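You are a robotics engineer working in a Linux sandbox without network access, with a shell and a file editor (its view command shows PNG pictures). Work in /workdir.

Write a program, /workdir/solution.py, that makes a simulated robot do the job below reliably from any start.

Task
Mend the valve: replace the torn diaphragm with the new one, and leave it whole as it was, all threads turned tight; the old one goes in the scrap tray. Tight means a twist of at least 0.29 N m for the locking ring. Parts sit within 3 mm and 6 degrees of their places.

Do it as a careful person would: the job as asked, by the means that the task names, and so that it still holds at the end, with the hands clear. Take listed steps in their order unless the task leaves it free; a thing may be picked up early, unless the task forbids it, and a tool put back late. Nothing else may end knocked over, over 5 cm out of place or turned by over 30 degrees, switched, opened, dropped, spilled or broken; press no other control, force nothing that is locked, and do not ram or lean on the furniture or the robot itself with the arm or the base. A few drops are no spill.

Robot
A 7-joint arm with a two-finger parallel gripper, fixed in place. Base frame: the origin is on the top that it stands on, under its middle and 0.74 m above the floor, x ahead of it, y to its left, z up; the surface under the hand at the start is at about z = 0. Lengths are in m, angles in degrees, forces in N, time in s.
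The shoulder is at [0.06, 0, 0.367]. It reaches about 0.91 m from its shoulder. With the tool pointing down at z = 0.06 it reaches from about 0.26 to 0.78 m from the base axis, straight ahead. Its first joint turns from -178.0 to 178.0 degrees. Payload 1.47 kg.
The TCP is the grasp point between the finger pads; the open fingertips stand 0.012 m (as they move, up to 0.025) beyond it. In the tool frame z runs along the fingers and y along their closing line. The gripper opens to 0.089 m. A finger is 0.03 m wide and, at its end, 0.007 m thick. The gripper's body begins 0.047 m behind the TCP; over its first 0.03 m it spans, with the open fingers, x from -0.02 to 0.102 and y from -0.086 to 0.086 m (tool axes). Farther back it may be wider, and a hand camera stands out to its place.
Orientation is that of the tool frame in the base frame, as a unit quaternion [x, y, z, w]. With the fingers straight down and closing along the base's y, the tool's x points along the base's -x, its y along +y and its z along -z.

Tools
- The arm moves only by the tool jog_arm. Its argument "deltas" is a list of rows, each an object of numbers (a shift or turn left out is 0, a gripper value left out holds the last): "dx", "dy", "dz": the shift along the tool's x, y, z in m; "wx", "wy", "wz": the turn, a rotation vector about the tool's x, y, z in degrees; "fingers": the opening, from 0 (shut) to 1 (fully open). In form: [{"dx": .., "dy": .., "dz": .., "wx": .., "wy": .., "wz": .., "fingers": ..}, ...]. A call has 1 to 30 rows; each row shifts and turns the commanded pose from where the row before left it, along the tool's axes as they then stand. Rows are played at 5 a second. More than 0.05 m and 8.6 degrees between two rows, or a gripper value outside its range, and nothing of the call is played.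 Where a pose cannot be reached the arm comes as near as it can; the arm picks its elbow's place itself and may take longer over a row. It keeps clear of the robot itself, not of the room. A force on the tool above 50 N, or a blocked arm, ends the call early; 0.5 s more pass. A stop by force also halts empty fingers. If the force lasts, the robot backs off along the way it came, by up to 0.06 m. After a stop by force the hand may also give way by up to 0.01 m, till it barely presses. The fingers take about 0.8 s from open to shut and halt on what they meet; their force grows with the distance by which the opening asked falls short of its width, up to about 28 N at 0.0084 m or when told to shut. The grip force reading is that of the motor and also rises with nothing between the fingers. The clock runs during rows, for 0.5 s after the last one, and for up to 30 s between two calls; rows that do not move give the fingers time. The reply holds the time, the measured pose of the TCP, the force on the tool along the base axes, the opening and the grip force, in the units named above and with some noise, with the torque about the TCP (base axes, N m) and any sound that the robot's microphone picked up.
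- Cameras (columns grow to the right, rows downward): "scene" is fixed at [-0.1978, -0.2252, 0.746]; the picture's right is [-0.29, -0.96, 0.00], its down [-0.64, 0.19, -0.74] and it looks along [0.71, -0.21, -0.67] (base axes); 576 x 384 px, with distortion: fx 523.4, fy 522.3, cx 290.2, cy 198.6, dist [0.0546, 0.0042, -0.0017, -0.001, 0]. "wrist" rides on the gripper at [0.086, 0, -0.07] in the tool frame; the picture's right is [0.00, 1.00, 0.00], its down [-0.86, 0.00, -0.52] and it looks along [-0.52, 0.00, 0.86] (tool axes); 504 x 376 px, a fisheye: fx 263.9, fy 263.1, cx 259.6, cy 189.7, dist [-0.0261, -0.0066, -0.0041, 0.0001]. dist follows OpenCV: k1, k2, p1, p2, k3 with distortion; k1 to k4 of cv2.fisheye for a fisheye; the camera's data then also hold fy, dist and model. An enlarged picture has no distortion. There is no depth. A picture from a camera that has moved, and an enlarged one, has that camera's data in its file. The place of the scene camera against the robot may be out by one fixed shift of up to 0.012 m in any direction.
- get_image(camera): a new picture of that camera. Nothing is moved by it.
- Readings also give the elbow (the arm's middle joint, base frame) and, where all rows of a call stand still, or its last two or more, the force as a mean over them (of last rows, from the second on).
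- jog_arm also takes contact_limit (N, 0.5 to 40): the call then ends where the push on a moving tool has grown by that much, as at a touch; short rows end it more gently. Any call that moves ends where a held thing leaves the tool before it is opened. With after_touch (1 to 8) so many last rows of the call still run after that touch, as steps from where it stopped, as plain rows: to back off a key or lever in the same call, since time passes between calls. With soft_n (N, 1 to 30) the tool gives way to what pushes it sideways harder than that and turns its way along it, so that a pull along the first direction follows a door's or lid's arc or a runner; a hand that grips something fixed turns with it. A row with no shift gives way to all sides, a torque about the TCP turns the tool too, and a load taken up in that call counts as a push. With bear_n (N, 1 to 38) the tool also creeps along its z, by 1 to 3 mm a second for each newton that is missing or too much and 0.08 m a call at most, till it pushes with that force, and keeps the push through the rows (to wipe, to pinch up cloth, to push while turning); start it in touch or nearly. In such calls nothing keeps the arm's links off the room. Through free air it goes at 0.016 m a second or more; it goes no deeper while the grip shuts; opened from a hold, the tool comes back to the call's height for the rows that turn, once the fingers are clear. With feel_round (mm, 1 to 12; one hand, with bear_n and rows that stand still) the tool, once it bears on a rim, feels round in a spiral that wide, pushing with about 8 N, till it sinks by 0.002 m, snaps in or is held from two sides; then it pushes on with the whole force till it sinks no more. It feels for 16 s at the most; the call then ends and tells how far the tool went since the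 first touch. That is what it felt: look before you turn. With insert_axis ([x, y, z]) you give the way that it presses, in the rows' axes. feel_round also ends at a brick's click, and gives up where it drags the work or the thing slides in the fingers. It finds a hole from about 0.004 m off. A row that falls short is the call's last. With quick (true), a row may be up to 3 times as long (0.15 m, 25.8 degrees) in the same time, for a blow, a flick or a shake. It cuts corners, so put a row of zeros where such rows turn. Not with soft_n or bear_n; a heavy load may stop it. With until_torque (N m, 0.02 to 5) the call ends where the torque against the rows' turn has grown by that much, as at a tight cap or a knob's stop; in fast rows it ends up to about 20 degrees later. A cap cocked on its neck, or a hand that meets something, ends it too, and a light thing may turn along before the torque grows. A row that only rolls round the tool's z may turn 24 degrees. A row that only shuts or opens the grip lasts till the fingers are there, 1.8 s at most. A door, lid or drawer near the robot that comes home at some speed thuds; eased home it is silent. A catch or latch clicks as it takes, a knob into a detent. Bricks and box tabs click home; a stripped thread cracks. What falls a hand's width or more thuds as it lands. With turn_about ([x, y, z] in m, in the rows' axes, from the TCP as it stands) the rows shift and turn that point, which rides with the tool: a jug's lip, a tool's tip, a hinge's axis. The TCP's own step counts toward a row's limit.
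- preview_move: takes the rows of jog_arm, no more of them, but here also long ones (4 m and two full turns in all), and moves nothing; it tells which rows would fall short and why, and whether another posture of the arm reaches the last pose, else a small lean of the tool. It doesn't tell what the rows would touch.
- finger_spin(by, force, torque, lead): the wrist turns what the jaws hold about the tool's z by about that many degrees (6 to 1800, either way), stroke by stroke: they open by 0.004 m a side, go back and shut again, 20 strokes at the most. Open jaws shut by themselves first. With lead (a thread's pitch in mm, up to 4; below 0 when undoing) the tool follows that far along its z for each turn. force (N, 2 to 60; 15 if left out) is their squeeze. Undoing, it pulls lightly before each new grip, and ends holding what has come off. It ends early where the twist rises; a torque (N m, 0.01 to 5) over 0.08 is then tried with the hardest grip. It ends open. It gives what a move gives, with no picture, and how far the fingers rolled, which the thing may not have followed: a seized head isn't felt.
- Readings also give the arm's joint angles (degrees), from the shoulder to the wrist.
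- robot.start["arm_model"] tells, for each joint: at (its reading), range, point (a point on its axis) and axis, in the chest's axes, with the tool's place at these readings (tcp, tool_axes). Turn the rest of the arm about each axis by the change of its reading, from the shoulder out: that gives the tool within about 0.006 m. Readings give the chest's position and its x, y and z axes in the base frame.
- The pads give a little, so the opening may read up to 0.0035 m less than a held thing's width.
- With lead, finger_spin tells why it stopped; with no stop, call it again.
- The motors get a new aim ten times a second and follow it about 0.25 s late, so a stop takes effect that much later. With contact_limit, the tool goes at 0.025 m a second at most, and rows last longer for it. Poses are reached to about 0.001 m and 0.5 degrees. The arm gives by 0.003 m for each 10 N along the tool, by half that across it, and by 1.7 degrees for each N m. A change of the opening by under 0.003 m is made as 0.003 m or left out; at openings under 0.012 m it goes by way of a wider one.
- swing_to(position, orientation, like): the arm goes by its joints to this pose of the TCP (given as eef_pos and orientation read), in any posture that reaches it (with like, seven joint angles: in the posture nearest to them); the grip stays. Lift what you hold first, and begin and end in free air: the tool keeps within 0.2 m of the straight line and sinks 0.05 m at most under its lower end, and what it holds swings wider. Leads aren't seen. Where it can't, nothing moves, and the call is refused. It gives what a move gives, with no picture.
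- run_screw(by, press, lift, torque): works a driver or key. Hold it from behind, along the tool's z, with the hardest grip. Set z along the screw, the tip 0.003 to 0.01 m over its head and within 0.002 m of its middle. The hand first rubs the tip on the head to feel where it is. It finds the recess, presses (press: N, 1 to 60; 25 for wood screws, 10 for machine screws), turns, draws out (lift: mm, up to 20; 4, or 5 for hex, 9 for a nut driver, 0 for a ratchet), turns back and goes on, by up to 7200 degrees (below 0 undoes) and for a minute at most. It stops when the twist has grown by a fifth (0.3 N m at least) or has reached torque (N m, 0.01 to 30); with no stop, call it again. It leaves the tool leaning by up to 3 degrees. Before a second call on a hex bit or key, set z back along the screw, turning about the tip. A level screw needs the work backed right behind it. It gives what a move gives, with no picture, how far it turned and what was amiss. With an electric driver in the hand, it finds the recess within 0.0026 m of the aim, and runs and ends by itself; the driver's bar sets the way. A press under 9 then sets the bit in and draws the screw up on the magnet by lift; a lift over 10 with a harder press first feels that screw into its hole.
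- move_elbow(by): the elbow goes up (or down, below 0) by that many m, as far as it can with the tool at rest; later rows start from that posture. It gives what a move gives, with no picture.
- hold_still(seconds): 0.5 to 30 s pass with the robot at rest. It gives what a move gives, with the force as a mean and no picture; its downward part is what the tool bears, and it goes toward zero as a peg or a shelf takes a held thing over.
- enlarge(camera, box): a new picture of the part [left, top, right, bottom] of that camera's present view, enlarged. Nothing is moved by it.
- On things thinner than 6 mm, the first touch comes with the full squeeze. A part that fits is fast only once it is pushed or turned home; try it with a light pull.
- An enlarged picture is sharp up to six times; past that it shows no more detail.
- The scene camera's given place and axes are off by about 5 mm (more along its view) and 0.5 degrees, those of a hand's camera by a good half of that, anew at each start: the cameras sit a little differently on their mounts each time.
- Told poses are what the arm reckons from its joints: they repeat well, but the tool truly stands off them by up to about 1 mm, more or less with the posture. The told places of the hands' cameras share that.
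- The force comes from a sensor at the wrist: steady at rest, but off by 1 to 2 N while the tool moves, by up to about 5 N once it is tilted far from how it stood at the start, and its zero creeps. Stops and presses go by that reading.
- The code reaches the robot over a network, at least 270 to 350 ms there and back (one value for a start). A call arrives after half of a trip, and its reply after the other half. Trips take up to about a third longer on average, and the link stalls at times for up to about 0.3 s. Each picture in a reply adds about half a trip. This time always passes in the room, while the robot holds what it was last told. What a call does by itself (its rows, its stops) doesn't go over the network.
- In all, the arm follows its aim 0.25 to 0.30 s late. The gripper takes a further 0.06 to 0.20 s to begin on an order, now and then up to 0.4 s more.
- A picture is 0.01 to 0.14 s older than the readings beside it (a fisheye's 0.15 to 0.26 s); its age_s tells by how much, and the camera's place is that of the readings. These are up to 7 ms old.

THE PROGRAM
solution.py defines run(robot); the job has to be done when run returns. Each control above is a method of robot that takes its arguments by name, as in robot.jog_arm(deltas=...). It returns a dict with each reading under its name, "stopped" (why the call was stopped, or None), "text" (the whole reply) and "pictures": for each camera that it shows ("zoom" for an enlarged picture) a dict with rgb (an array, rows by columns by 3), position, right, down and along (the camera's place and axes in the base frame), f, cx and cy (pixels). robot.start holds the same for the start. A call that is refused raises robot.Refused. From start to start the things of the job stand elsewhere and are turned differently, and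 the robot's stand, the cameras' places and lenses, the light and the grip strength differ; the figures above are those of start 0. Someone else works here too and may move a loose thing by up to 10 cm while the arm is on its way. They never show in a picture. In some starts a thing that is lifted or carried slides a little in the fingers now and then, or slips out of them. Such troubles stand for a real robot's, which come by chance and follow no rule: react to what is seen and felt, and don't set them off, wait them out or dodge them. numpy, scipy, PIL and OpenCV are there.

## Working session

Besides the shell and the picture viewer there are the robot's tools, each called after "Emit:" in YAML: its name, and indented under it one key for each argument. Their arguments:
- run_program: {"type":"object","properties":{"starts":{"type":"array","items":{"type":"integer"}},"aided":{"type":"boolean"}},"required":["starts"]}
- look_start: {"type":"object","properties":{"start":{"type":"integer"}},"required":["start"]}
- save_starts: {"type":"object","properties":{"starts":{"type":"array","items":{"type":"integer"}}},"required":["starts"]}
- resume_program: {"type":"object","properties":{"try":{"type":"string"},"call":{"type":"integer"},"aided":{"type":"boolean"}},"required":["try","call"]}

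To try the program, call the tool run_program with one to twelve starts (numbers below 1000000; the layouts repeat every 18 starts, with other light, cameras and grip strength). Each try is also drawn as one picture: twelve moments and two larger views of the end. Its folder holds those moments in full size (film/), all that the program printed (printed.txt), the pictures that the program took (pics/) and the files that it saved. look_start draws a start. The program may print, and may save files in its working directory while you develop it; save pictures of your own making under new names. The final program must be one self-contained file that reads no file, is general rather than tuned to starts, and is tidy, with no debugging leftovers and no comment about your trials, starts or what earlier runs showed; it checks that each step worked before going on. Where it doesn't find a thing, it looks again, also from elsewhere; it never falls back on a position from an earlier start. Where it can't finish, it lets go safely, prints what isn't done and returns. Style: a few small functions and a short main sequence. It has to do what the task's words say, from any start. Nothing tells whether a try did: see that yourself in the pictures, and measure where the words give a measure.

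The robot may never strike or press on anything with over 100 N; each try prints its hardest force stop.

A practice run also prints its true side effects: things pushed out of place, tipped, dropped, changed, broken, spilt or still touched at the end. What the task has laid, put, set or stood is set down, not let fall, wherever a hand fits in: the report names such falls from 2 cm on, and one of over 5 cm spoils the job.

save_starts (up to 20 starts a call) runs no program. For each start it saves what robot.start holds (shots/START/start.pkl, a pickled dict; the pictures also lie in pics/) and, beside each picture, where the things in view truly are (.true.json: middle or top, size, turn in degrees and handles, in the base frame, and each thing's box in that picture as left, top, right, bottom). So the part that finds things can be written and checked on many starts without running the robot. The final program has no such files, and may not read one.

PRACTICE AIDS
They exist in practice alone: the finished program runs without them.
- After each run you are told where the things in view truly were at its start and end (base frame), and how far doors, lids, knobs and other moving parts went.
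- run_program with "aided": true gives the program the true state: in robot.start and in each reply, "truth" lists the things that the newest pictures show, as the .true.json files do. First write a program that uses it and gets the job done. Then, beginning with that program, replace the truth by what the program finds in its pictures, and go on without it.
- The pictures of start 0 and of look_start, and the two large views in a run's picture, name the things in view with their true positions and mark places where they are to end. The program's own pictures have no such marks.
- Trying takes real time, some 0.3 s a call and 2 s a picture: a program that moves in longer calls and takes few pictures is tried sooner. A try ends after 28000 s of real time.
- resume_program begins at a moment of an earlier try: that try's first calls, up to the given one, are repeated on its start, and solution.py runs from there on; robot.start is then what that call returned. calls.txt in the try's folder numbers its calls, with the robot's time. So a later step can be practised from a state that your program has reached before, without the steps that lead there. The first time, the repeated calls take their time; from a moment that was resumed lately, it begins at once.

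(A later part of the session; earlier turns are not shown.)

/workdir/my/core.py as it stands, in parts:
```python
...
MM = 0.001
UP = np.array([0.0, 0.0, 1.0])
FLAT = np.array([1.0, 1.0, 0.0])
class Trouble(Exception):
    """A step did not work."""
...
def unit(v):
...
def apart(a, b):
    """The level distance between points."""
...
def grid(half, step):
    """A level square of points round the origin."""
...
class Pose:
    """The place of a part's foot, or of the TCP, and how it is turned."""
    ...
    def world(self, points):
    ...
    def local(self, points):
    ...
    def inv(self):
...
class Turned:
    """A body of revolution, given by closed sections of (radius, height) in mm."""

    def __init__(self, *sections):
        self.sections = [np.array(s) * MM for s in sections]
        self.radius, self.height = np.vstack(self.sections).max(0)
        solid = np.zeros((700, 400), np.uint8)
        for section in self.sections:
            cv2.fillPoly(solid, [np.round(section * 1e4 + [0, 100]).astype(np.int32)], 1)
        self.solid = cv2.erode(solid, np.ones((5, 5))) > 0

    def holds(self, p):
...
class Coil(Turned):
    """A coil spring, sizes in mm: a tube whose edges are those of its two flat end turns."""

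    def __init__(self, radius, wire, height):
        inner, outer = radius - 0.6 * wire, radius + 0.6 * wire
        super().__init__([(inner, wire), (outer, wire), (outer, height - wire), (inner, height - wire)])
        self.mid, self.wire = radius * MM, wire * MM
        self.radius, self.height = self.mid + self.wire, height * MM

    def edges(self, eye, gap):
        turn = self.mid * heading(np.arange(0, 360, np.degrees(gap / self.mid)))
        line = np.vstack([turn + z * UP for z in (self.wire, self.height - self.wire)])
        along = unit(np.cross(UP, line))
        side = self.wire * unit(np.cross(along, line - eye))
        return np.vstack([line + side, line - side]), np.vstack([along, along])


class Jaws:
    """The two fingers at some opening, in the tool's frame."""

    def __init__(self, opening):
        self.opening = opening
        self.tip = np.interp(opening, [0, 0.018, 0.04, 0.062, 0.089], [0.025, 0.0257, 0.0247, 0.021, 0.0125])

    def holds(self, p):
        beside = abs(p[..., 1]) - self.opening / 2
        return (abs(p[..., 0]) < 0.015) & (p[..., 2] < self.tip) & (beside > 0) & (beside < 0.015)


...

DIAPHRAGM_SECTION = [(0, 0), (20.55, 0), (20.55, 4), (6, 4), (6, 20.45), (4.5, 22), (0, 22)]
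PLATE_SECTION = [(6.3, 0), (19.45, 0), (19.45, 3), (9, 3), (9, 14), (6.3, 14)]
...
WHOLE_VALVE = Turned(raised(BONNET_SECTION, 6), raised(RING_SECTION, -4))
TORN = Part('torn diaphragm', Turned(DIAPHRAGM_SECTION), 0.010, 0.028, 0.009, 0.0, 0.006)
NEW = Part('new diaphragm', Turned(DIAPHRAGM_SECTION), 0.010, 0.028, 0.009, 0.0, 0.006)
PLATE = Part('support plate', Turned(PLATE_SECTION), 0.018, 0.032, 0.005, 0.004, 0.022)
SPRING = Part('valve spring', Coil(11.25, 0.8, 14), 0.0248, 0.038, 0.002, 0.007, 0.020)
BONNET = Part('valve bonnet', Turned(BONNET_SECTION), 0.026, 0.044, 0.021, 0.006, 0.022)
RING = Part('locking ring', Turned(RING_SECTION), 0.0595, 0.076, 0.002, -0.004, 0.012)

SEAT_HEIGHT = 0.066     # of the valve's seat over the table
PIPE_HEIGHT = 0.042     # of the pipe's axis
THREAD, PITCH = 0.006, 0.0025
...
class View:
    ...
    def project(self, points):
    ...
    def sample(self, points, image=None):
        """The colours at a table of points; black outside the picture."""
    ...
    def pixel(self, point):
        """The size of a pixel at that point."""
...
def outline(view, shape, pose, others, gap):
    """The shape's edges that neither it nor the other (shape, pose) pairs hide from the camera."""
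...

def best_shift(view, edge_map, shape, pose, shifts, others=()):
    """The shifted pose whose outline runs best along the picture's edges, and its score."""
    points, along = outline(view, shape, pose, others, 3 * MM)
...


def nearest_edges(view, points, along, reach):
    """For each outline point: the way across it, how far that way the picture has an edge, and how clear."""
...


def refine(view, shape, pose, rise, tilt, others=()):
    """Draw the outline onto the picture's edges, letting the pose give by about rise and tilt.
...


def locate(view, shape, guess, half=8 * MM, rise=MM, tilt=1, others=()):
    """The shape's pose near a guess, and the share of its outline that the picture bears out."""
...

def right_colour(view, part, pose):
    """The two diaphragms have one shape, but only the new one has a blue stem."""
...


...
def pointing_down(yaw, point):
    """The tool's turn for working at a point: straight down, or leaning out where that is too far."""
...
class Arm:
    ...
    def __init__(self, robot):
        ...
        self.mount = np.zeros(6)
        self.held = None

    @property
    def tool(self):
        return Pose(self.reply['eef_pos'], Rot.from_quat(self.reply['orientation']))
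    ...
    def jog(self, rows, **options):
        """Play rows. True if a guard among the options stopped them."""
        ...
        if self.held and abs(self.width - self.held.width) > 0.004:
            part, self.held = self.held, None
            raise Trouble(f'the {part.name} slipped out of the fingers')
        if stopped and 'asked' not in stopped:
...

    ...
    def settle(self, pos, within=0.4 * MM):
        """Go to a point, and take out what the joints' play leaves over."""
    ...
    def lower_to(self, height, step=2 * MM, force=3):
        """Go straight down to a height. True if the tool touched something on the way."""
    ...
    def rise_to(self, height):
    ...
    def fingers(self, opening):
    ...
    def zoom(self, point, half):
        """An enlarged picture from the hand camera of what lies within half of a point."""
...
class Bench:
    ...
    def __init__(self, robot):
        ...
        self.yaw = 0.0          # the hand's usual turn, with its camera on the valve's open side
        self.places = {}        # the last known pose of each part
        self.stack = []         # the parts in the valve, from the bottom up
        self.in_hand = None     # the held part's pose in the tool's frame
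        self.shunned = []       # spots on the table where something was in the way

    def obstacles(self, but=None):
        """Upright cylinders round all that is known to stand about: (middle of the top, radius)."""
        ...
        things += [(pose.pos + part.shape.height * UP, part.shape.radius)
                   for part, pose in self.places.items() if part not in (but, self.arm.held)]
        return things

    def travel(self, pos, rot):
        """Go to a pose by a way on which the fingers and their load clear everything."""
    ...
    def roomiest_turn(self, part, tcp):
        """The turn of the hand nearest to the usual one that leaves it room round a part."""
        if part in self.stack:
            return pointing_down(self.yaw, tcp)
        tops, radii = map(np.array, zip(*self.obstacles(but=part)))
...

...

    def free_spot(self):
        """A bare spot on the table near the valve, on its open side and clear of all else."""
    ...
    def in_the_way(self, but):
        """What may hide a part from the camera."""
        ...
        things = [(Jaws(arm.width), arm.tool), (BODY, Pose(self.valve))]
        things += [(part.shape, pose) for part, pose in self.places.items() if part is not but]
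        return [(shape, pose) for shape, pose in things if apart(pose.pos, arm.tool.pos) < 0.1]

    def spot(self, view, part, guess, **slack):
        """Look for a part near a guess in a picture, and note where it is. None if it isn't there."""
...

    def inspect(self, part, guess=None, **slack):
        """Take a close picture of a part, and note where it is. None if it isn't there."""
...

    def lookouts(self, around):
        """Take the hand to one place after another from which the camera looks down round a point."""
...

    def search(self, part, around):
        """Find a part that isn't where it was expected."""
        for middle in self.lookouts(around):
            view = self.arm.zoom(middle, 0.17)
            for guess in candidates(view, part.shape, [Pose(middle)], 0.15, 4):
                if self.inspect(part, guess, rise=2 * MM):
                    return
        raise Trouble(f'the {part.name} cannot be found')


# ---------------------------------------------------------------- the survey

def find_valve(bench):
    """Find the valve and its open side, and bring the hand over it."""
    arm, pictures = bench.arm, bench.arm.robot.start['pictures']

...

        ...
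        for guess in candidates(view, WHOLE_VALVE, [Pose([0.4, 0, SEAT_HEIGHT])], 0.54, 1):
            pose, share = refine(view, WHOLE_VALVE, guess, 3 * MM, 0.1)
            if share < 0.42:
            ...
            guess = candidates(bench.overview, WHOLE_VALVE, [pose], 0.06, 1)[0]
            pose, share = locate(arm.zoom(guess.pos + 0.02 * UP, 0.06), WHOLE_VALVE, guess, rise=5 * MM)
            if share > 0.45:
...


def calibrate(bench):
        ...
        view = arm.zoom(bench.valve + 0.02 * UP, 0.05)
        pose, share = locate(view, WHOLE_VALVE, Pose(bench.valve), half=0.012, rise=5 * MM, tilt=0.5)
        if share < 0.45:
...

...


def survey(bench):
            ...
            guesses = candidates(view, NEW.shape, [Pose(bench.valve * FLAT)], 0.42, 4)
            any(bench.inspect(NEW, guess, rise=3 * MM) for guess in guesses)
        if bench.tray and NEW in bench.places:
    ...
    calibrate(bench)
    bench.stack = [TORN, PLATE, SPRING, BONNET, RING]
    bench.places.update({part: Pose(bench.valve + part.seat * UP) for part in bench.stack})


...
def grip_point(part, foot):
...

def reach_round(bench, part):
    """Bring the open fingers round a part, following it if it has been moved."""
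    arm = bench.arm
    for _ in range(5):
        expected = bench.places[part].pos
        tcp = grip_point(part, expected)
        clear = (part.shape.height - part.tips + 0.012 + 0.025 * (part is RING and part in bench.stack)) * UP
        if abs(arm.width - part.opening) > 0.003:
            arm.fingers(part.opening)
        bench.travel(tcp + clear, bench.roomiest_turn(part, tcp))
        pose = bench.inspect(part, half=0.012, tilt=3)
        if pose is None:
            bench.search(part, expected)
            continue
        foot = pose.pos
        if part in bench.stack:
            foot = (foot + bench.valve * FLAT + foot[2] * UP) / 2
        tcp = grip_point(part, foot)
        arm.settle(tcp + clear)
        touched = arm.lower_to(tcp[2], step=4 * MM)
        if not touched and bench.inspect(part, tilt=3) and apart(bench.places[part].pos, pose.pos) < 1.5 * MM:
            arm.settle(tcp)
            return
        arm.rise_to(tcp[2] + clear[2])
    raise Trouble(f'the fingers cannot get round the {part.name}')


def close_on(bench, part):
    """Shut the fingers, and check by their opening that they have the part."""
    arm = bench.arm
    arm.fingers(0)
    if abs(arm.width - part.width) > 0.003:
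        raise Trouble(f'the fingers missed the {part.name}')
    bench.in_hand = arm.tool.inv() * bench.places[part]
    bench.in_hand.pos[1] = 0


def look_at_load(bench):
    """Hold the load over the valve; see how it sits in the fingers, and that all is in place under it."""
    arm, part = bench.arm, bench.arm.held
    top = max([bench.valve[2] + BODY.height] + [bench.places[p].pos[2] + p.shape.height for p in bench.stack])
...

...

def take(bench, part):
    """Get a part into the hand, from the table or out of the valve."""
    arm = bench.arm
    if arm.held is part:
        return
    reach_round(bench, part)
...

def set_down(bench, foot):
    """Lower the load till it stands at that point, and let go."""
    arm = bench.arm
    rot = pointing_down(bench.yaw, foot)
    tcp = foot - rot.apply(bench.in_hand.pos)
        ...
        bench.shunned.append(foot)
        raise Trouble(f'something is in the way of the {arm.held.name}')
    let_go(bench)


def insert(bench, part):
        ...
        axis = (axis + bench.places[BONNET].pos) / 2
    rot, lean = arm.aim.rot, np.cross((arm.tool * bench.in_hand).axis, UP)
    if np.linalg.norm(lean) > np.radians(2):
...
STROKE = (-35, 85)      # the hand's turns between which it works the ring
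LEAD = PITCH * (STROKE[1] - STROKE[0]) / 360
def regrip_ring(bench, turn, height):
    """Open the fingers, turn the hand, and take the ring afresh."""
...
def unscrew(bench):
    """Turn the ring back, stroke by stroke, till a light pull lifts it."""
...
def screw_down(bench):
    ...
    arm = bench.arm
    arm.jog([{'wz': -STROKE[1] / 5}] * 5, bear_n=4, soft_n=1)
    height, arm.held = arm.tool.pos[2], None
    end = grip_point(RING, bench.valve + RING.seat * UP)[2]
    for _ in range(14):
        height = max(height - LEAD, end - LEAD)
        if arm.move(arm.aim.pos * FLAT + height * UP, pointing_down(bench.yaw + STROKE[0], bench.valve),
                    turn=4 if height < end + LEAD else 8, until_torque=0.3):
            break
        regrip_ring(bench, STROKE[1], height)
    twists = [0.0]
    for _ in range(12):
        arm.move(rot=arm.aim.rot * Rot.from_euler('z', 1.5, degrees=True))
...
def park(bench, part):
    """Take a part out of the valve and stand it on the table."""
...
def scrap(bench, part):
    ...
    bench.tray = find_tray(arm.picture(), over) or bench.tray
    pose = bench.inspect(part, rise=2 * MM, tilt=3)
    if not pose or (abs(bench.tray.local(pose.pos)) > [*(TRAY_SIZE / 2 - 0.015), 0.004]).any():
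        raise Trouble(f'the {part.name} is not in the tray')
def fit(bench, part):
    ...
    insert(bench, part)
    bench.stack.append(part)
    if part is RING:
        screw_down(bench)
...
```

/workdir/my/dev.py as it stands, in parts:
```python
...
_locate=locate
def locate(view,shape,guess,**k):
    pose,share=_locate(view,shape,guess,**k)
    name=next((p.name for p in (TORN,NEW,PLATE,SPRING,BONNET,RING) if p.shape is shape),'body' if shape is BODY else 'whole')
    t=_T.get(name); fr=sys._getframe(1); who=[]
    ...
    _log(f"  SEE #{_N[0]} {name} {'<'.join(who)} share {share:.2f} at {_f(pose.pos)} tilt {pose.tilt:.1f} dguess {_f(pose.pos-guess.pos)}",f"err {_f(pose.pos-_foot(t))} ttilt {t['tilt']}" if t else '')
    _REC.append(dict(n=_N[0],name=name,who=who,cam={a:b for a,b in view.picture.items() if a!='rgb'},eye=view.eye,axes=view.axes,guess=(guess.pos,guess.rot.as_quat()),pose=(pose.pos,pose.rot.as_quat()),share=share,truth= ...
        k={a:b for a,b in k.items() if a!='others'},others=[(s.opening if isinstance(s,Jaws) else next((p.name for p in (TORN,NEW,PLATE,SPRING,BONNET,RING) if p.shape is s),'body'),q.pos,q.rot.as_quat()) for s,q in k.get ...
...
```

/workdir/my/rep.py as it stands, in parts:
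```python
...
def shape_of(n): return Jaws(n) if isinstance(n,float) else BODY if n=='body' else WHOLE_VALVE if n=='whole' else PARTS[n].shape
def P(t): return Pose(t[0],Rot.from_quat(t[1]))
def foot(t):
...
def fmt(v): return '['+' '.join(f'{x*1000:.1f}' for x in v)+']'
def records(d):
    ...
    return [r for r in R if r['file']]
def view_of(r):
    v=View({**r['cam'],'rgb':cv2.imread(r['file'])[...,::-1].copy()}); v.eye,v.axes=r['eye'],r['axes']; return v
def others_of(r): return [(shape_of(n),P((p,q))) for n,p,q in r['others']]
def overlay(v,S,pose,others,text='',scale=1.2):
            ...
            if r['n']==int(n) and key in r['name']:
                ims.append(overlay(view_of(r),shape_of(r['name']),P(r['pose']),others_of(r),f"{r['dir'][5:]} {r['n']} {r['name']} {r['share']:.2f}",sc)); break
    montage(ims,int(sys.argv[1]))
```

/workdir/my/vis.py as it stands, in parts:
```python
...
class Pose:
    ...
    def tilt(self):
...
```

View /workdir/my/t.png

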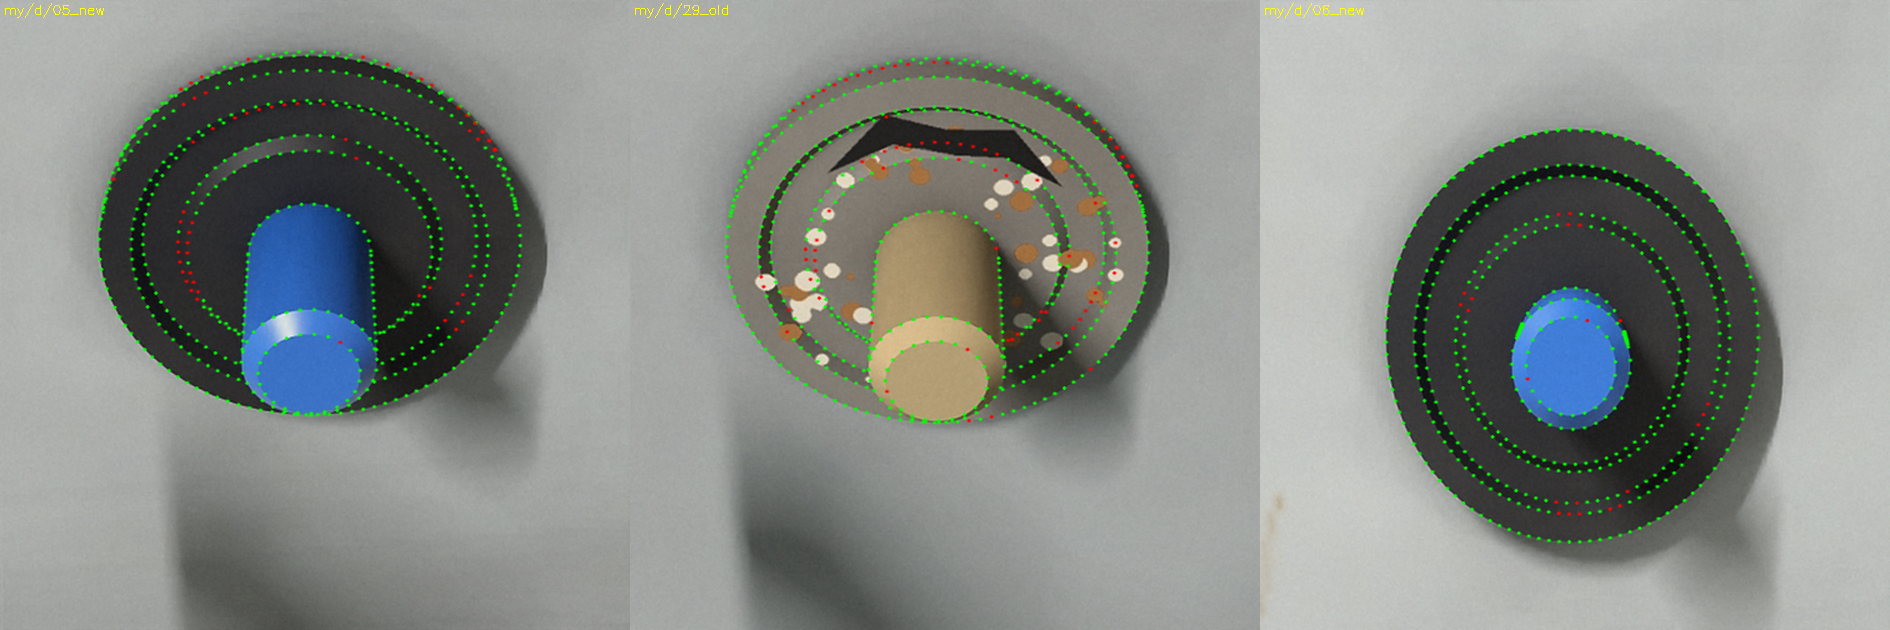

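```bash
cd /workdir && python3 - <<'E'
s=open('my/core.py').read()
def rep(a,b,cnt=1):
    global s
    assert s.count(a)>=1,a
    s=s.replace(a,b) if cnt==0 else s.replace(a,b,cnt)
def between(a,b,new):
    global s
    i=s.index(a); j=s.index(b,i); s=s[:i]+new+s[j:]
rep('''    """A body of revolution, given by closed sections of (radius, height) in mm."""
''','''    """A body of revolution, given by closed sections of (radius, height) in mm."""
    vagueness = 0.003   # by what share it may look larger or smaller than it is
''')
rep('''two flat end turns."""
''','''two flat end turns."""
    vagueness = 0.03
''')
rep('''class Jaws:''','''class Squeezed:
    """A soft shape, narrowed along its y by the fingers."""
    vagueness = 0.03

    def __init__(self, shape, factor):
        self.shape, self.scale = shape, np.array([1, factor, 1])

    def holds(self, p):
        return self.shape.holds(p / self.scale)

    def edges(self, eye, gap):
        points, along = self.shape.edges(eye / self.scale, gap)
        return points * self.scale, unit(along * self.scale)


class Jaws:''')
rep('''        beside = abs(p[..., 1]) - self.opening / 2
        return (abs(p[..., 0]) < 0.015) & (p[..., 2] < self.tip) & (beside > 0) & (beside < 0.015)
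''','''        beside, behind = abs(p[..., 1]) - self.opening / 2, self.tip - p[..., 2]
        return (abs(p[..., 0]) < 0.015) & (behind > 0) & (beside > 0) & (beside < 0.008 + 0.008 * (behind > 0.016))
''')
rep("[(0, 0), (20.55, 0), (20.55, 4), (6, 4), (6, 20.45)","[(0, 0), (19.3, 0), (20.55, 1), (20.55, 4), (6, 4), (6, 20.5)")
between("def best_shift","def nearest_edges",'''def match(view, edge_map, shape, pose, shifts, others=()):
    """How well the shape's outline runs along the picture's edges at each shift from the pose."""
    points, along = outline(view, shape, pose, others, 3 * MM)
    if len(points) < 10:
        return np.zeros(len(shifts))
    u, v = unit(view.project(points + MM * along) - view.project(points)).T
    return (view.sample(points + shifts[:, None], edge_map) * np.c_[v * v - u * u, -2 * u * v]).sum(2).mean(1)


''')
between("def refine","def right_colour",'''def locate(view, shape, guess, side, rise, tilt, others=()):
    """Draw the shape's outline onto the picture's edges, from a guess that may be out by about side,
    rise and tilt. Returns the pose and the share of its outline that the picture bears out."""
    doubt = np.array([side, side, rise, np.radians(tilt), np.radians(tilt), shape.vagueness])
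    scale = max(MM, 3 * view.pixel(guess.pos))
    shifts = grid(2 * side, scale / 2).reshape(-1, 1, 3) + np.arange(-int(rise / scale), int(rise / scale) + 1)[:, None] * 2 * scale * UP
    shifts = shifts.reshape(-1, 3)
    scores = match(view, view.edge_map(0.3 * scale / view.pixel(guess.pos)), shape, guess, shifts, others)
    moved = np.r_[shifts[np.argmax(scores - 0.004 * ((shifts / doubt[:3]) ** 2).sum(1))], 0, 0, 0]
    for reach in scale * np.array([1.3, 1.0, 0.7, 0.5, 0.4]):
        pose = Pose(guess.pos + moved[:3], Rot.from_rotvec([*moved[3:5], 0]) * guess.rot)
        points, along = outline(view, shape, pose, others, 1.2 * MM)
        if len(points) < 20:
            return pose, 0.0
        across, offset, clear = nearest_edges(view, points, along, reach)
        swell = (across * (points - points.mean(0))).sum(1)
        slopes = np.c_[across, np.cross(points - pose.pos, across)[:, :2], swell]
        wanted = offset + slopes[:, :5] @ moved[:5]
        for _ in range(5):
            weight = clear / (1 + (2 * (wanted - slopes @ moved) / reach) ** 2) ** 2
            pull = slopes.T * weight * 300 / len(points) / reach ** 2
            moved = np.linalg.solve(pull @ slopes + np.diag(doubt ** -2), pull @ wanted)
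    pose = Pose(guess.pos + moved[:3], Rot.from_rotvec([*moved[3:5], 0]) * guess.rot)
    return pose, np.mean(clear * (abs(wanted - slopes @ moved) < reach / 2))


def candidates(view, shape, rests, half, count):
    """The likeliest poses of the shape in a square round each of the poses in which it may rest."""
    tile, found = 0.06, []
    shifts = grid(tile / 2, 2 * MM).reshape(-1, 3)
    edge_map = view.edge_map(max(MM / view.pixel(rests[0].pos), 0.3))
    for rest in rests:
        for middle in filter(view.shows, rest.pos + grid(half, tile).reshape(-1, 3)):
            scores = match(view, edge_map, shape, Pose(middle, rest.rot), shifts)
            found.append((scores.max(), Pose(middle + shifts[scores.argmax()], rest.rot)))
    return [pose for _, pose in sorted(found, key=lambda entry: -entry[0])[:count]]


''')
# bench
rep('''        self.places = {}        # the last known pose of each part
        self.stack = []         # the parts in the valve, from the bottom up
''','''        self.places = {}        # the last known pose of each part that is neither held nor lost
''')
rep('''    def obstacles(self, but=None):''','''    def in_valve(self, part):
        return part in self.places and apart(self.places[part].pos, self.valve) < 0.02

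    def obstacles(self, but=None):''')
rep("if part not in (but, self.arm.held)]","if part is not but]")
rep('''        if part in self.stack:
            return pointing''','''        if self.in_valve(part):
            return pointing''')
between("    def spot(self","    def lookouts",'''    def inspect(self, part, guess, side=3 * MM, rise=0.5 * MM, tilt=2):
        """Take a close picture of a part near a guess, and note where it is. None if it isn't there."""
        view = self.arm.zoom(guess.world(part.shape.height / 2 * UP), part.shape.radius + 0.016)
        pose, share = locate(view, part.shape, guess, side, rise, tilt, self.in_the_way(but=part))
        if share > 0.45 and right_colour(view, part, pose):
            self.places[part] = pose
            return pose

''')
between("    def search(self","# ---------------------------------------------------------------- the survey",'''    def search(self, part, around):
        """Find a part that isn't where it was expected."""
        self.places.pop(part, None)
        for middle in self.lookouts(around):
            view = self.arm.zoom(middle, 0.17)
            guesses = candidates(view, part.shape, [Pose(middle)], 0.15, 3)
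            if apart(middle, self.valve) < 0.1:
                guesses.append(Pose(self.valve + part.seat * UP))
            if any(self.inspect(part, guess, rise=2 * MM) for guess in guesses):
                return
        raise Trouble(f'the {part.name} cannot be found')


''')
rep("pose, share = refine(view, WHOLE_VALVE, guess, 3 * MM, 0.1)","pose, share = locate(view, WHOLE_VALVE, guess, 2 * MM, 3 * MM, 0.1)")
rep("WHOLE_VALVE, guess, rise=5 * MM)","WHOLE_VALVE, guess, 4 * MM, 3 * MM, 0.5)")
rep("Pose(bench.valve), half=0.012, rise=5 * MM, tilt=0.5)","Pose(bench.valve), 4 * MM, 3 * MM, 0.5)")
rep("any(bench.inspect(NEW, guess, rise=3 * MM) for","any(bench.inspect(NEW, guess, rise=3 * MM, tilt=0.1) for")
rep('''    bench.stack = [TORN, PLATE, SPRING, BONNET, RING]
    bench.places.update({part: Pose(bench.valve + part.seat * UP) for part in bench.stack})
''','''    bench.places.update({part: Pose(bench.valve + part.seat * UP) for part in (TORN, PLATE, SPRING, BONNET, RING)})
    bench.places[NEW] = Pose(bench.places[NEW].pos * FLAT)
''')
rep('''        self.held = None

    @property
    def tool''','''        self.held = self.lost_at = None

    @property
    def tool''')
rep("part, self.held = self.held, None\n","part, self.held, self.lost_at = self.held, None, self.tool.pos\n")
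between("def reach_round","def set_down",'''def reach_round(bench, part):
    """Bring the open fingers round a part, following it if it has been moved."""
    arm = bench.arm
    if part not in bench.places:
        bench.search(part, arm.lost_at)
    for _ in range(5):
        expected = bench.places[part]
        tcp = grip_point(part, expected.pos)
        clear = (part.shape.height - part.tips + 0.012 + 0.025 * (part is RING and bench.in_valve(part))) * UP
        if abs(arm.width - part.opening) > 0.003:
            arm.fingers(part.opening)
        bench.travel(tcp + clear, bench.roomiest_turn(part, tcp))
        pose = bench.inspect(part, expected, side=5 * MM)
        if pose is None:
            bench.search(part, expected.pos)
            continue
        tcp = grip_point(part, pose.pos + (bench.valve - pose.pos) * FLAT / 2 * bench.in_valve(part))
        arm.settle(tcp + clear)
        touched = arm.lower_to(tcp[2], step=4 * MM)
        if not touched and bench.inspect(part, pose) and apart(bench.places[part].pos, pose.pos) < 1.5 * MM:
            arm.settle(tcp)
            return
        arm.rise_to(tcp[2] + clear[2])
    raise Trouble(f'the fingers cannot get round the {part.name}')


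def take(bench, part):
    """Get a part into the hand, from the table or out of the valve."""
    arm = bench.arm
    if arm.held is part:
        return
    reach_round(bench, part)
    arm.fingers(0)
    if abs(arm.width - part.width) > 0.003:
        raise Trouble(f'the fingers missed the {part.name}')
    seen = arm.tool.inv() * bench.places[part]
    bench.in_hand = Pose(seen.pos * [1, 0, 1], Rot.from_euler('y', np.arctan2(seen.axis[0], seen.axis[2])))
    if part is RING and bench.in_valve(part):
        unscrew(bench)
    arm.held = part
    del bench.places[part]


def look_at_load(bench):
    """See how the held part sits in the fingers, for it may have slid."""
    arm, part = bench.arm, bench.arm.held
    guess = arm.tool * bench.in_hand
    shape = Squeezed(part.shape, arm.width / STEM) if part in (NEW, TORN) else part.shape
    view = arm.zoom(guess.world(part.shape.height / 2 * UP), part.shape.radius + 0.016)
    pose, share = locate(view, shape, guess, 0.4 * MM, 4 * MM, 3, [(Jaws(arm.width), arm.tool)])
    if share > 0.4:
        bench.in_hand = arm.tool.inv() * pose


def is_seated(bench, part):
    """Whether a picture shows the part level in its place in the valve."""
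    home = Pose(bench.valve + part.seat * UP)
    pose = bench.inspect(part, home, side=MM, rise=3 * MM, tilt=4)
    return bool(pose) and apart(pose.pos, home.pos) < 2.5 * MM and pose.pos[2] < home.pos[2] + 1.5 * MM and pose.tilt < 4


def let_go(bench):
    """Open the fingers and draw them up off the part."""
    arm, part = bench.arm, bench.arm.held
    bench.places[part] = Pose((arm.tool * bench.in_hand).pos)
    arm.fingers(part.opening)
    arm.rise_to(arm.aim.pos[2] + part.shape.height - part.tips + 0.015)


''')
rep('''    """Lower the load till it stands at that point, and let go."""
    arm = bench.arm
''','''    """Lower the load till it stands at that point, let go, and see that it stays there."""
    arm, part = bench.arm, bench.arm.held
''')
rep('''{arm.held.name}')
    let_go(bench)
''','''{part.name}')
    let_go(bench)
    if not bench.inspect(part, Pose(foot), rise=MM):
        bench.search(part, foot)
''')
between("    look_at_load(bench)\n    axis","    rot, lean",'''    rot = pointing_down(bench.yaw, bench.valve)
    top = max(top[2] for top, _ in bench.obstacles())
    bench.travel(bench.valve * FLAT + (top + 0.01) * UP - rot.apply(bench.in_hand.pos), rot)
    look_at_load(bench)
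    axis = np.mean([bench.places[guide].pos if guide else bench.valve for guide in GUIDES[part]], 0)
''')
rep("SEAT_HEIGHT = 0.066","GUIDES = {NEW: [None], PLATE: [NEW], SPRING: [PLATE], BONNET: [None], RING: [None, BONNET]}\n\nSTEM = 0.012\nSEAT_HEIGHT = 0.066")
rep('''    arm.jog([{'wz': -STROKE[1] / 5}] * 5, bear_n=4, soft_n=1)
    height, arm.held = arm.tool.pos[2], None
    end = grip_point(RING, bench.valve + RING.seat * UP)[2]
    for _ in range(14):
        height = max(height - LEAD, end - LEAD)
''','''    end = grip_point(RING, bench.valve + RING.seat * UP)[2]
    height, arm.held = end + THREAD, None
    bench.places[RING] = Pose(bench.valve + (RING.seat + THREAD) * UP)
    arm.jog([{'wz': -STROKE[1] / 10}] * 10, bear_n=3)
    for _ in range(14):
        regrip_ring(bench, STROKE[1], height)
        height = max(height - LEAD, end - LEAD)
''')
rep('''            break
        regrip_ring(bench, STROKE[1], height)
''','''            break
''')
rep('''    take(bench, part)
    set_down(bench, bench.free_spot())
''','''    take(bench, part)
    set_down(bench, bench.free_spot())
    if bench.in_valve(part):
        raise Trouble(f'the {part.name} is still in the valve')
''')
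rep('''    pose = bench.inspect(part, rise=2 * MM, tilt=3)
    if not pose or (abs(bench.tray.local(pose.pos)) >''','''    if (abs(bench.tray.local(bench.places[part].pos)) >''')
rep("    bench.stack.append(part)\n","")
open('my/core.py','w').write(s)
d=open('my/dev.py').read()
d=d.replace("""def locate(view,shape,guess,**k):
    pose,share=_locate(view,shape,guess,**k)
    name=next((p.name for p in (TORN,NEW,PLATE,SPRING,BONNET,RING) if p.shape is shape),""","""def locate(view,shape,guess,side,rise,tilt,others=()):
    pose,share=_locate(view,shape,guess,side,rise,tilt,others); k=dict(side=side,rise=rise,tilt=tilt,others=others)
    name=next((p.name for p in (TORN,NEW,PLATE,SPRING,BONNET,RING) if p.shape is getattr(shape,'shape',shape)),""").replace("share=share,truth=t,","share=share,truth=t,squeeze=getattr(shape,'scale',[1,1])[1],")
open('my/dev.py','w').write(d)
r=open('my/rep.py').read()
r=r.replace("def view_of","def rshape(r): return Squeezed(shape_of(r['name']),r['squeeze']) if r.get('squeeze',1)!=1 else shape_of(r['name'])\ndef view_of").replace("overlay(view_of(r),shape_of(r['name'])","overlay(view_of(r),rshape(r)")
open('my/rep.py','w').write(r)
E
cat > my/t3.py <<'E'
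exec(open('my/rep.py').read().split("if __name__")[0])
import time
for r in records('runs/016_start13'):
    if not r['truth']: continue
    v=view_of(r); g=P(r['guess']); S=shape_of(r['name']); o=others_of(r)
    if r['who'][0]=='look_at_load':
        k=(0.4*MM,4*MM,3); g=Pose(g.pos+0.0025*UP,Rot.from_euler('z',42,degrees=True))
        if 'dia' in r['name']: S=Squeezed(S,0.84)
    elif r['who'][0]=='is_seated': k=(MM,3*MM,4)
    else: k=(5*MM,.5*MM,2); g=Pose([*g.pos[:2],foot(r['truth'])[2]])
    t=time.time(); p,s=locate(v,S,g,*k,o)
    if 'spring' in r['name'] or 'dia' in r['name'] or r['who'][0]=='look_at_load': print(r['n'],r['name'],r['who'][0],f"{s:.2f} ({r['share']:.2f})",fmt(p.pos-foot(r['truth'])),f'{p.tilt:.1f}',round(time.time()-t,2))
E
python3 my/t3.py
```

```text
4 new diaphragm survey 0.84 (0.74) [-1.3 0.8 -0.2] 0.2 0.06
74 locking ring look_at_load 0.81 (0.81) [0.0 -0.1 -0.8] 0.2 0.11
96 valve bonnet look_at_load 0.88 (0.89) [0.1 0.3 -0.4] 0.3 0.1
96 valve spring is_seated 0.00 (0.00) [0.2 -0.5 0.5] 1.4 0.03
107 valve spring reach_round 0.83 (0.83) [-0.5 -0.5 -0.0] 0.3 0.05
115 valve spring reach_round 0.84 (0.86) [-0.3 -0.9 -0.0] 0.9 0.05
121 valve spring look_at_load 0.77 (0.80) [0.0 0.5 -0.9] 0.9 0.04
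149 support plate look_at_load 0.81 (0.86) [-0.6 -0.2 -0.2] 0.7 0.05
149 torn diaphragm is_seated 0.90 (0.90) [0.2 -0.4 -0.5] 0.1 0.05
160 torn diaphragm reach_round 0.94 (0.94) [0.0 -0.1 -0.1] 0.1 0.05
166 torn diaphragm reach_round 0.92 (0.92) [0.4 0.2 -0.1] 0.2 0.05
177 torn diaphragm look_at_load 0.85 (0.44) [0.8 0.1 -1.3] 0.2 0.05
188 torn diaphragm scrap 0.96 (0.86) [-0.2 -0.4 0.2] 0.1 0.05
191 new diaphragm reach_round 0.92 (0.87) [-0.4 -0.5 -0.1] 0.1 0.05
196 new diaphragm reach_round 0.84 (0.79) [-0.1 -0.5 -0.0] 0.1 0.05
207 new diaphragm look_at_load 0.76 (0.43) [-0.8 -0.1 0.2] 0.3 0.04
220 new diaphragm is_seated 0.96 (0.97) [-0.2 -0.1 -0.1] 0.2 0.05
239 support plate look_at_load 0.75 (0.78) [-0.6 -0.4 -0.5] 0.4 0.05
239 new diaphragm is_seated 0.86 (0.82) [0.0 -0.3 -0.4] 0.2 0.05
251 valve spring reach_round 0.82 (0.82) [-0.2 0.3 -0.0] 0.8 0.04
256 valve spring reach_round 0.87 (0.88) [-0.4 0.1 -0.0] 0.4 0.04
267 valve spring look_at_load 0.73 (0.74) [-0.2 0.1 0.2] 0.7 0.04
281 valve spring look_at_load 0.77 (0.76) [1.5 1.1 -2.2] 1.7 0.04
295 valve spring is_seated 0.78 (0.83) [0.2 0.1 -1.6] 1.7 0.04
319 valve bonnet look_at_load 0.89 (0.88) [-0.7 0.3 0.4] 0.3 0.09
319 valve spring is_seated 0.00 (0.00) [0.2 0.7 0.0] 0.0 0.03
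352 locking ring look_at_load 0.81 (0.80) [-0.3 -0.5 -0.3] 0.1 0.11
```

```bash
cd /workdir && cat > my/ed.py <<'E'
s=open('my/core.py').read()
def rep(a,b):
    global s
    assert s.count(a)==1,(s.count(a),a)
    s=s.replace(a,b)
def between(a,b,new):
    global s
    assert s.count(a)==1,(s.count(a),a)
    i=s.index(a); j=s.index(b,i); s=s[:i]+new+s[j:]
def save(): open('my/core.py','w').write(s)
E
python3 - <<'E'
exec(open('my/ed.py').read())
between("    return bool(pose) and apart(pose.pos, home.pos)","def let_go",'''    if not pose or apart(pose.pos, home.pos) > 2.5 * MM or pose.tilt > 4:
        return False
    if abs(pose.pos - home.pos)[2] > 1.2 * MM + 0.1 * part.shape.vagueness:
        return False
    bench.places[part] = Pose(pose.pos * FLAT + home.pos[2] * UP)
    return True


''')
rep("if not bench.inspect(part, Pose(foot), rise=MM):","if not bench.inspect(part, Pose(foot)):")
rep('''        expected = bench.places[part]
''','''        expected = bench.places[part]
        for other, pose in list(bench.places.items()):
            if other.seat > part.seat and apart(pose.pos, expected.pos) < 0.01 and not bench.in_valve(part):
                bench.places[other] = Pose(expected.pos + (other.seat - part.seat) * UP)
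                park(bench, other)
''')
save()
E
cat my/core.py my/dev.py > solution.py; python3 -c "import solution"; rm -f log.txt
```

```text
(no output)
```

Emit:
run_program:
  starts: [100,101,102,103,104,105,9,1,2,16]
  aided: true

```text
start 100: the program ran to its end; ended at 650 s after 394 calls; force stops 0; side effects: none; picture: runs/017_start100/film.png
truly, at the start (base frame, m): new diaphragm middle [0.415, -0.479, 0.011], turned 57.0 degrees; valve bonnet middle [0.339, -0.269, 0.093], turned -45.0 degrees; locking ring middle [0.339, -0.269, 0.074], turned -45.0 degrees; valve scrap top [0.551, -0.41, 0.004], turned -45.0 degrees; leaflet middle [0.533, -0.099, 0.133], turned -44.0 degrees
truly, at the end (base frame, m): valve bonnet middle [0.34, -0.269, 0.093], turned -45.0 degrees; locking ring middle [0.339, -0.269, 0.074], turned -77.0 degrees; torn diaphragm middle [0.554, -0.407, 0.015], turned -45.0 degrees; valve scrap top [0.552, -0.41, 0.004], turned -45.0 degrees; leaflet middle [0.533, -0.099, 0.133], turned -44.0 degrees; scrap tray middle [0.552, -0.41, 0.012], turned -45.0 degrees
The valve is mended.

start 101: the program ran to its end; ended at 658 s after 395 calls; force stops 0; side effects: none; picture: runs/017_start101/film.png
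truly, at the start (base frame, m): new diaphragm middle [0.499, -0.44, 0.011], turned -176.0 degrees; valve bonnet middle [0.481, -0.269, 0.093], turned -45.0 degrees; locking ring middle [0.481, -0.269, 0.074], turned -45.0 degrees; valve scrap top [0.693, -0.41, 0.004], turned -45.0 degrees; leaflet middle [0.614, -0.038, 0.133], turned -58.0 degrees
truly, at the end (base frame, m): valve bonnet middle [0.481, -0.269, 0.093], turned -45.0 degrees; locking ring middle [0.481, -0.269, 0.074], turned -75.0 degrees; torn diaphragm middle [0.67, -0.4, 0.015], turned -46.0 degrees; valve scrap top [0.693, -0.411, 0.004], turned -45.0 degrees; leaflet middle [0.614, -0.038, 0.133], turned -58.0 degrees; scrap tray middle [0.693, -0.411, 0.012], turned -45.0 degrees
The valve is mended.

start 102: the program ran to its end; ended at 559 s after 370 calls; force stops 0; side effects: none; picture: runs/017_start102/film.png
truly, at the start (base frame, m): new diaphragm middle [0.356, -0.394, 0.011], turned 122.0 degrees; valve bonnet middle [0.375, -0.163, 0.093], turned -45.0 degrees; locking ring middle [0.375, -0.163, 0.074], turned -45.0 degrees; valve scrap top [0.587, -0.304, 0.004], turned -45.0 degrees
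truly, at the end (base frame, m): new diaphragm middle [0.374, -0.163, 0.077], turned 126.0 degrees; support plate middle [0.374, -0.163, 0.077], turned -35.0 degrees; valve spring middle [0.361, -0.327, 0.007], turned -29.0 degrees; valve bonnet middle [0.45, -0.419, 0.021], turned -45.0 degrees; locking ring middle [0.285, -0.253, 0.012], turned 111.0 degrees; torn diaphragm middle [0.591, -0.301, 0.015], turned -45.0 degrees; valve scrap top [0.587, -0.304, 0.004], turned -45.0 degrees; scrap tray middle [0.587, -0.304, 0.012], turned -45.0 degrees; leaflet middle [0.591, -0.045, 0.133], turned -44.0 degrees
Trying again, as the valve spring does not sit right.
Trying again, as the valve spring does not go home.
Trying again, as the valve spring does not sit right.
Stopped, as the valve spring does not go home. Not done: fit the valve spring, fit the valve bonnet, fit the locking ring

start 103: the program ran to its end; ended at 671 s after 405 calls; force stops 0; side effects: none; picture: runs/017_start103/film.png
truly, at the start (base frame, m): new diaphragm middle [0.416, -0.19, 0.011], turned -90.0 degrees; valve bonnet middle [0.304, -0.233, 0.093], turned -45.0 degrees; locking ring middle [0.304, -0.233, 0.074], turned -45.0 degrees; valve scrap top [0.516, -0.375, 0.004], turned -45.0 degrees; leaflet middle [0.554, -0.095, 0.133], turned -39.0 degrees
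truly, at the end (base frame, m): valve bonnet middle [0.304, -0.234, 0.093], turned -45.0 degrees; locking ring middle [0.304, -0.233, 0.074], turned -75.0 degrees; torn diaphragm middle [0.519, -0.374, 0.015], turned -45.0 degrees; valve scrap top [0.516, -0.375, 0.004], turned -45.0 degrees; leaflet middle [0.554, -0.095, 0.133], turned -39.0 degrees; scrap tray middle [0.516, -0.375, 0.012], turned -45.0 degrees
The valve is mended.

start 104: the program ran to its end; ended at 666 s after 401 calls; force stops 0; side effects: none; picture: runs/017_start104/film.png
truly, at the start (base frame, m): new diaphragm middle [0.362, -0.36, 0.011], turned -131.0 degrees; valve bonnet middle [0.41, -0.198, 0.093], turned -45.0 degrees; locking ring middle [0.41, -0.198, 0.074], turned -45.0 degrees; valve scrap top [0.563, -0.305, 0.004], turned 52.0 degrees; leaflet middle [0.654, -0.085, 0.133], turned -41.0 degrees
truly, at the end (base frame, m): valve bonnet middle [0.411, -0.198, 0.093], turned -45.0 degrees; locking ring middle [0.41, -0.198, 0.074], turned -76.0 degrees; torn diaphragm middle [0.565, -0.302, 0.015], turned -45.0 degrees; valve scrap top [0.564, -0.305, 0.004], turned 52.0 degrees; scrap tray middle [0.564, -0.305, 0.012], turned 52.0 degrees; leaflet middle [0.654, -0.085, 0.133], turned -41.0 degrees
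The valve is mended.

start 105: the program ran to its end; ended at 519 s after 343 calls; force stops 0; side effects: none; picture: runs/017_start105/film.png
truly, at the start (base frame, m): new diaphragm middle [0.445, -0.517, 0.011], turned -124.0 degrees; valve bonnet middle [0.445, -0.304, 0.093], turned -45.0 degrees; locking ring middle [0.445, -0.304, 0.074], turned -45.0 degrees; valve scrap top [0.658, -0.446, 0.004], turned -45.0 degrees
truly, at the end (base frame, m): new diaphragm middle [0.444, -0.305, 0.077], turned -121.0 degrees; support plate middle [0.444, -0.305, 0.077], turned -41.0 degrees; valve spring middle [0.37, -0.499, 0.007], turned -40.0 degrees; valve bonnet middle [0.295, -0.319, 0.021], turned -45.0 degrees; locking ring middle [0.355, -0.394, 0.012], turned 111.0 degrees; torn diaphragm middle [0.634, -0.435, 0.015], turned -44.0 degrees; valve scrap top [0.658, -0.446, 0.004], turned -45.0 degrees; scrap tray middle [0.658, -0.446, 0.012], turned -45.0 degrees
Trying again, as the valve spring does not sit right.
Trying again, as the valve spring does not sit right.
Trying again, as the valve spring does not go home.
Stopped, as the valve spring does not go home. Not done: fit the valve spring, fit the valve bonnet, fit the locking ring

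start 9: the program ran to its end; ended at 783 s after 476 calls; force stops 0; side effects: none; picture: runs/017_start9/film.png
truly, at the start (base frame, m): new diaphragm middle [0.354, -0.369, 0.011], turned -10.0 degrees; valve bonnet middle [0.41, -0.198, 0.093], turned -45.0 degrees; locking ring middle [0.41, -0.198, 0.074], turned -45.0 degrees; valve scrap top [0.622, -0.34, 0.004], turned -45.0 degrees; leaflet middle [0.468, 0.032, 0.133], turned -56.0 degrees
truly, at the end (base frame, m): valve bonnet middle [0.41, -0.199, 0.093], turned -45.0 degrees; locking ring middle [0.41, -0.198, 0.074], turned -75.0 degrees; torn diaphragm middle [0.624, -0.339, 0.015], turned -45.0 degrees; valve scrap top [0.622, -0.34, 0.004], turned -45.0 degrees; leaflet middle [0.468, 0.032, 0.133], turned -56.0 degrees; scrap tray middle [0.622, -0.34, 0.012], turned -45.0 degrees
Trying again, as the valve spring slipped out of the fingers.
Trying again, as the valve spring does not sit right.
Trying again, as the valve spring does not go home.
The valve is mended.

start 1: the program ran to its end; ended at 685 s after 424 calls; force stops 0; side effects: none; picture: runs/017_start1/film.png
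truly, at the start (base frame, m): new diaphragm middle [0.45, -0.329, 0.011], turned 84.0 degrees; valve bonnet middle [0.481, -0.198, 0.093], turned -45.0 degrees; locking ring middle [0.481, -0.198, 0.074], turned -45.0 degrees; valve scrap top [0.625, -0.417, 0.004], turned -50.0 degrees
truly, at the end (base frame, m): valve bonnet middle [0.481, -0.198, 0.093], turned -47.0 degrees; locking ring middle [0.481, -0.198, 0.074], turned -6.0 degrees; torn diaphragm middle [0.618, -0.417, 0.015], turned -44.0 degrees; valve scrap top [0.625, -0.417, 0.004], turned -50.0 degrees; leaflet middle [0.722, -0.112, 0.133], turned -36.0 degrees; scrap tray middle [0.625, -0.417, 0.012], turned -50.0 degrees
Trying again, as the valve spring does not sit right.
The valve is mended.

start 2: the program ran to its end; ended at 675 s after 401 calls; force stops 0; side effects: none; picture: runs/017_start2/film.png
truly, at the start (base frame, m): new diaphragm middle [0.271, -0.383, 0.011], turned 173.0 degrees; valve bonnet middle [0.375, -0.304, 0.093], turned -45.0 degrees; locking ring middle [0.375, -0.304, 0.074], turned -45.0 degrees; valve scrap top [0.556, -0.521, 0.004], turned 119.0 degrees; leaflet middle [0.482, -0.086, 0.133], turned -42.0 degrees; clay plant pot middle [0.24, 0.269, 0.07], turned -115.0 degrees
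truly, at the end (base frame, m): valve bonnet middle [0.375, -0.304, 0.093], turned -45.0 degrees; locking ring middle [0.375, -0.304, 0.074], turned -82.0 degrees; torn diaphragm middle [0.55, -0.503, 0.015], turned -45.0 degrees; valve scrap top [0.556, -0.521, 0.004], turned 119.0 degrees; leaflet middle [0.482, -0.086, 0.133], turned -42.0 degrees; scrap tray middle [0.556, -0.521, 0.012], turned 119.0 degrees
Trying again, as the support plate slipped out of the fingers.
The valve is mended.

start 16: the program ran to its end; ended at 646 s after 385 calls; force stops 0; side effects: none; picture: runs/017_start16/film.png
truly, at the start (base frame, m): new diaphragm middle [0.493, -0.37, 0.011], turned -64.0 degrees; valve bonnet middle [0.375, -0.375, 0.093], turned -45.0 degrees; locking ring middle [0.375, -0.375, 0.074], turned -45.0 degrees; valve scrap top [0.587, -0.516, 0.004], turned -45.0 degrees; leaflet middle [0.509, -0.169, 0.133], turned -45.0 degrees
truly, at the end (base frame, m): valve bonnet middle [0.375, -0.375, 0.093], turned -45.0 degrees; locking ring middle [0.375, -0.375, 0.074], turned -76.0 degrees; torn diaphragm middle [0.565, -0.503, 0.015], turned -44.0 degrees; valve scrap top [0.587, -0.517, 0.004], turned -45.0 degrees; leaflet middle [0.509, -0.169, 0.133], turned -45.0 degrees; scrap tray middle [0.587, -0.517, 0.012], turned -45.0 degrees
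The valve is mended.
```

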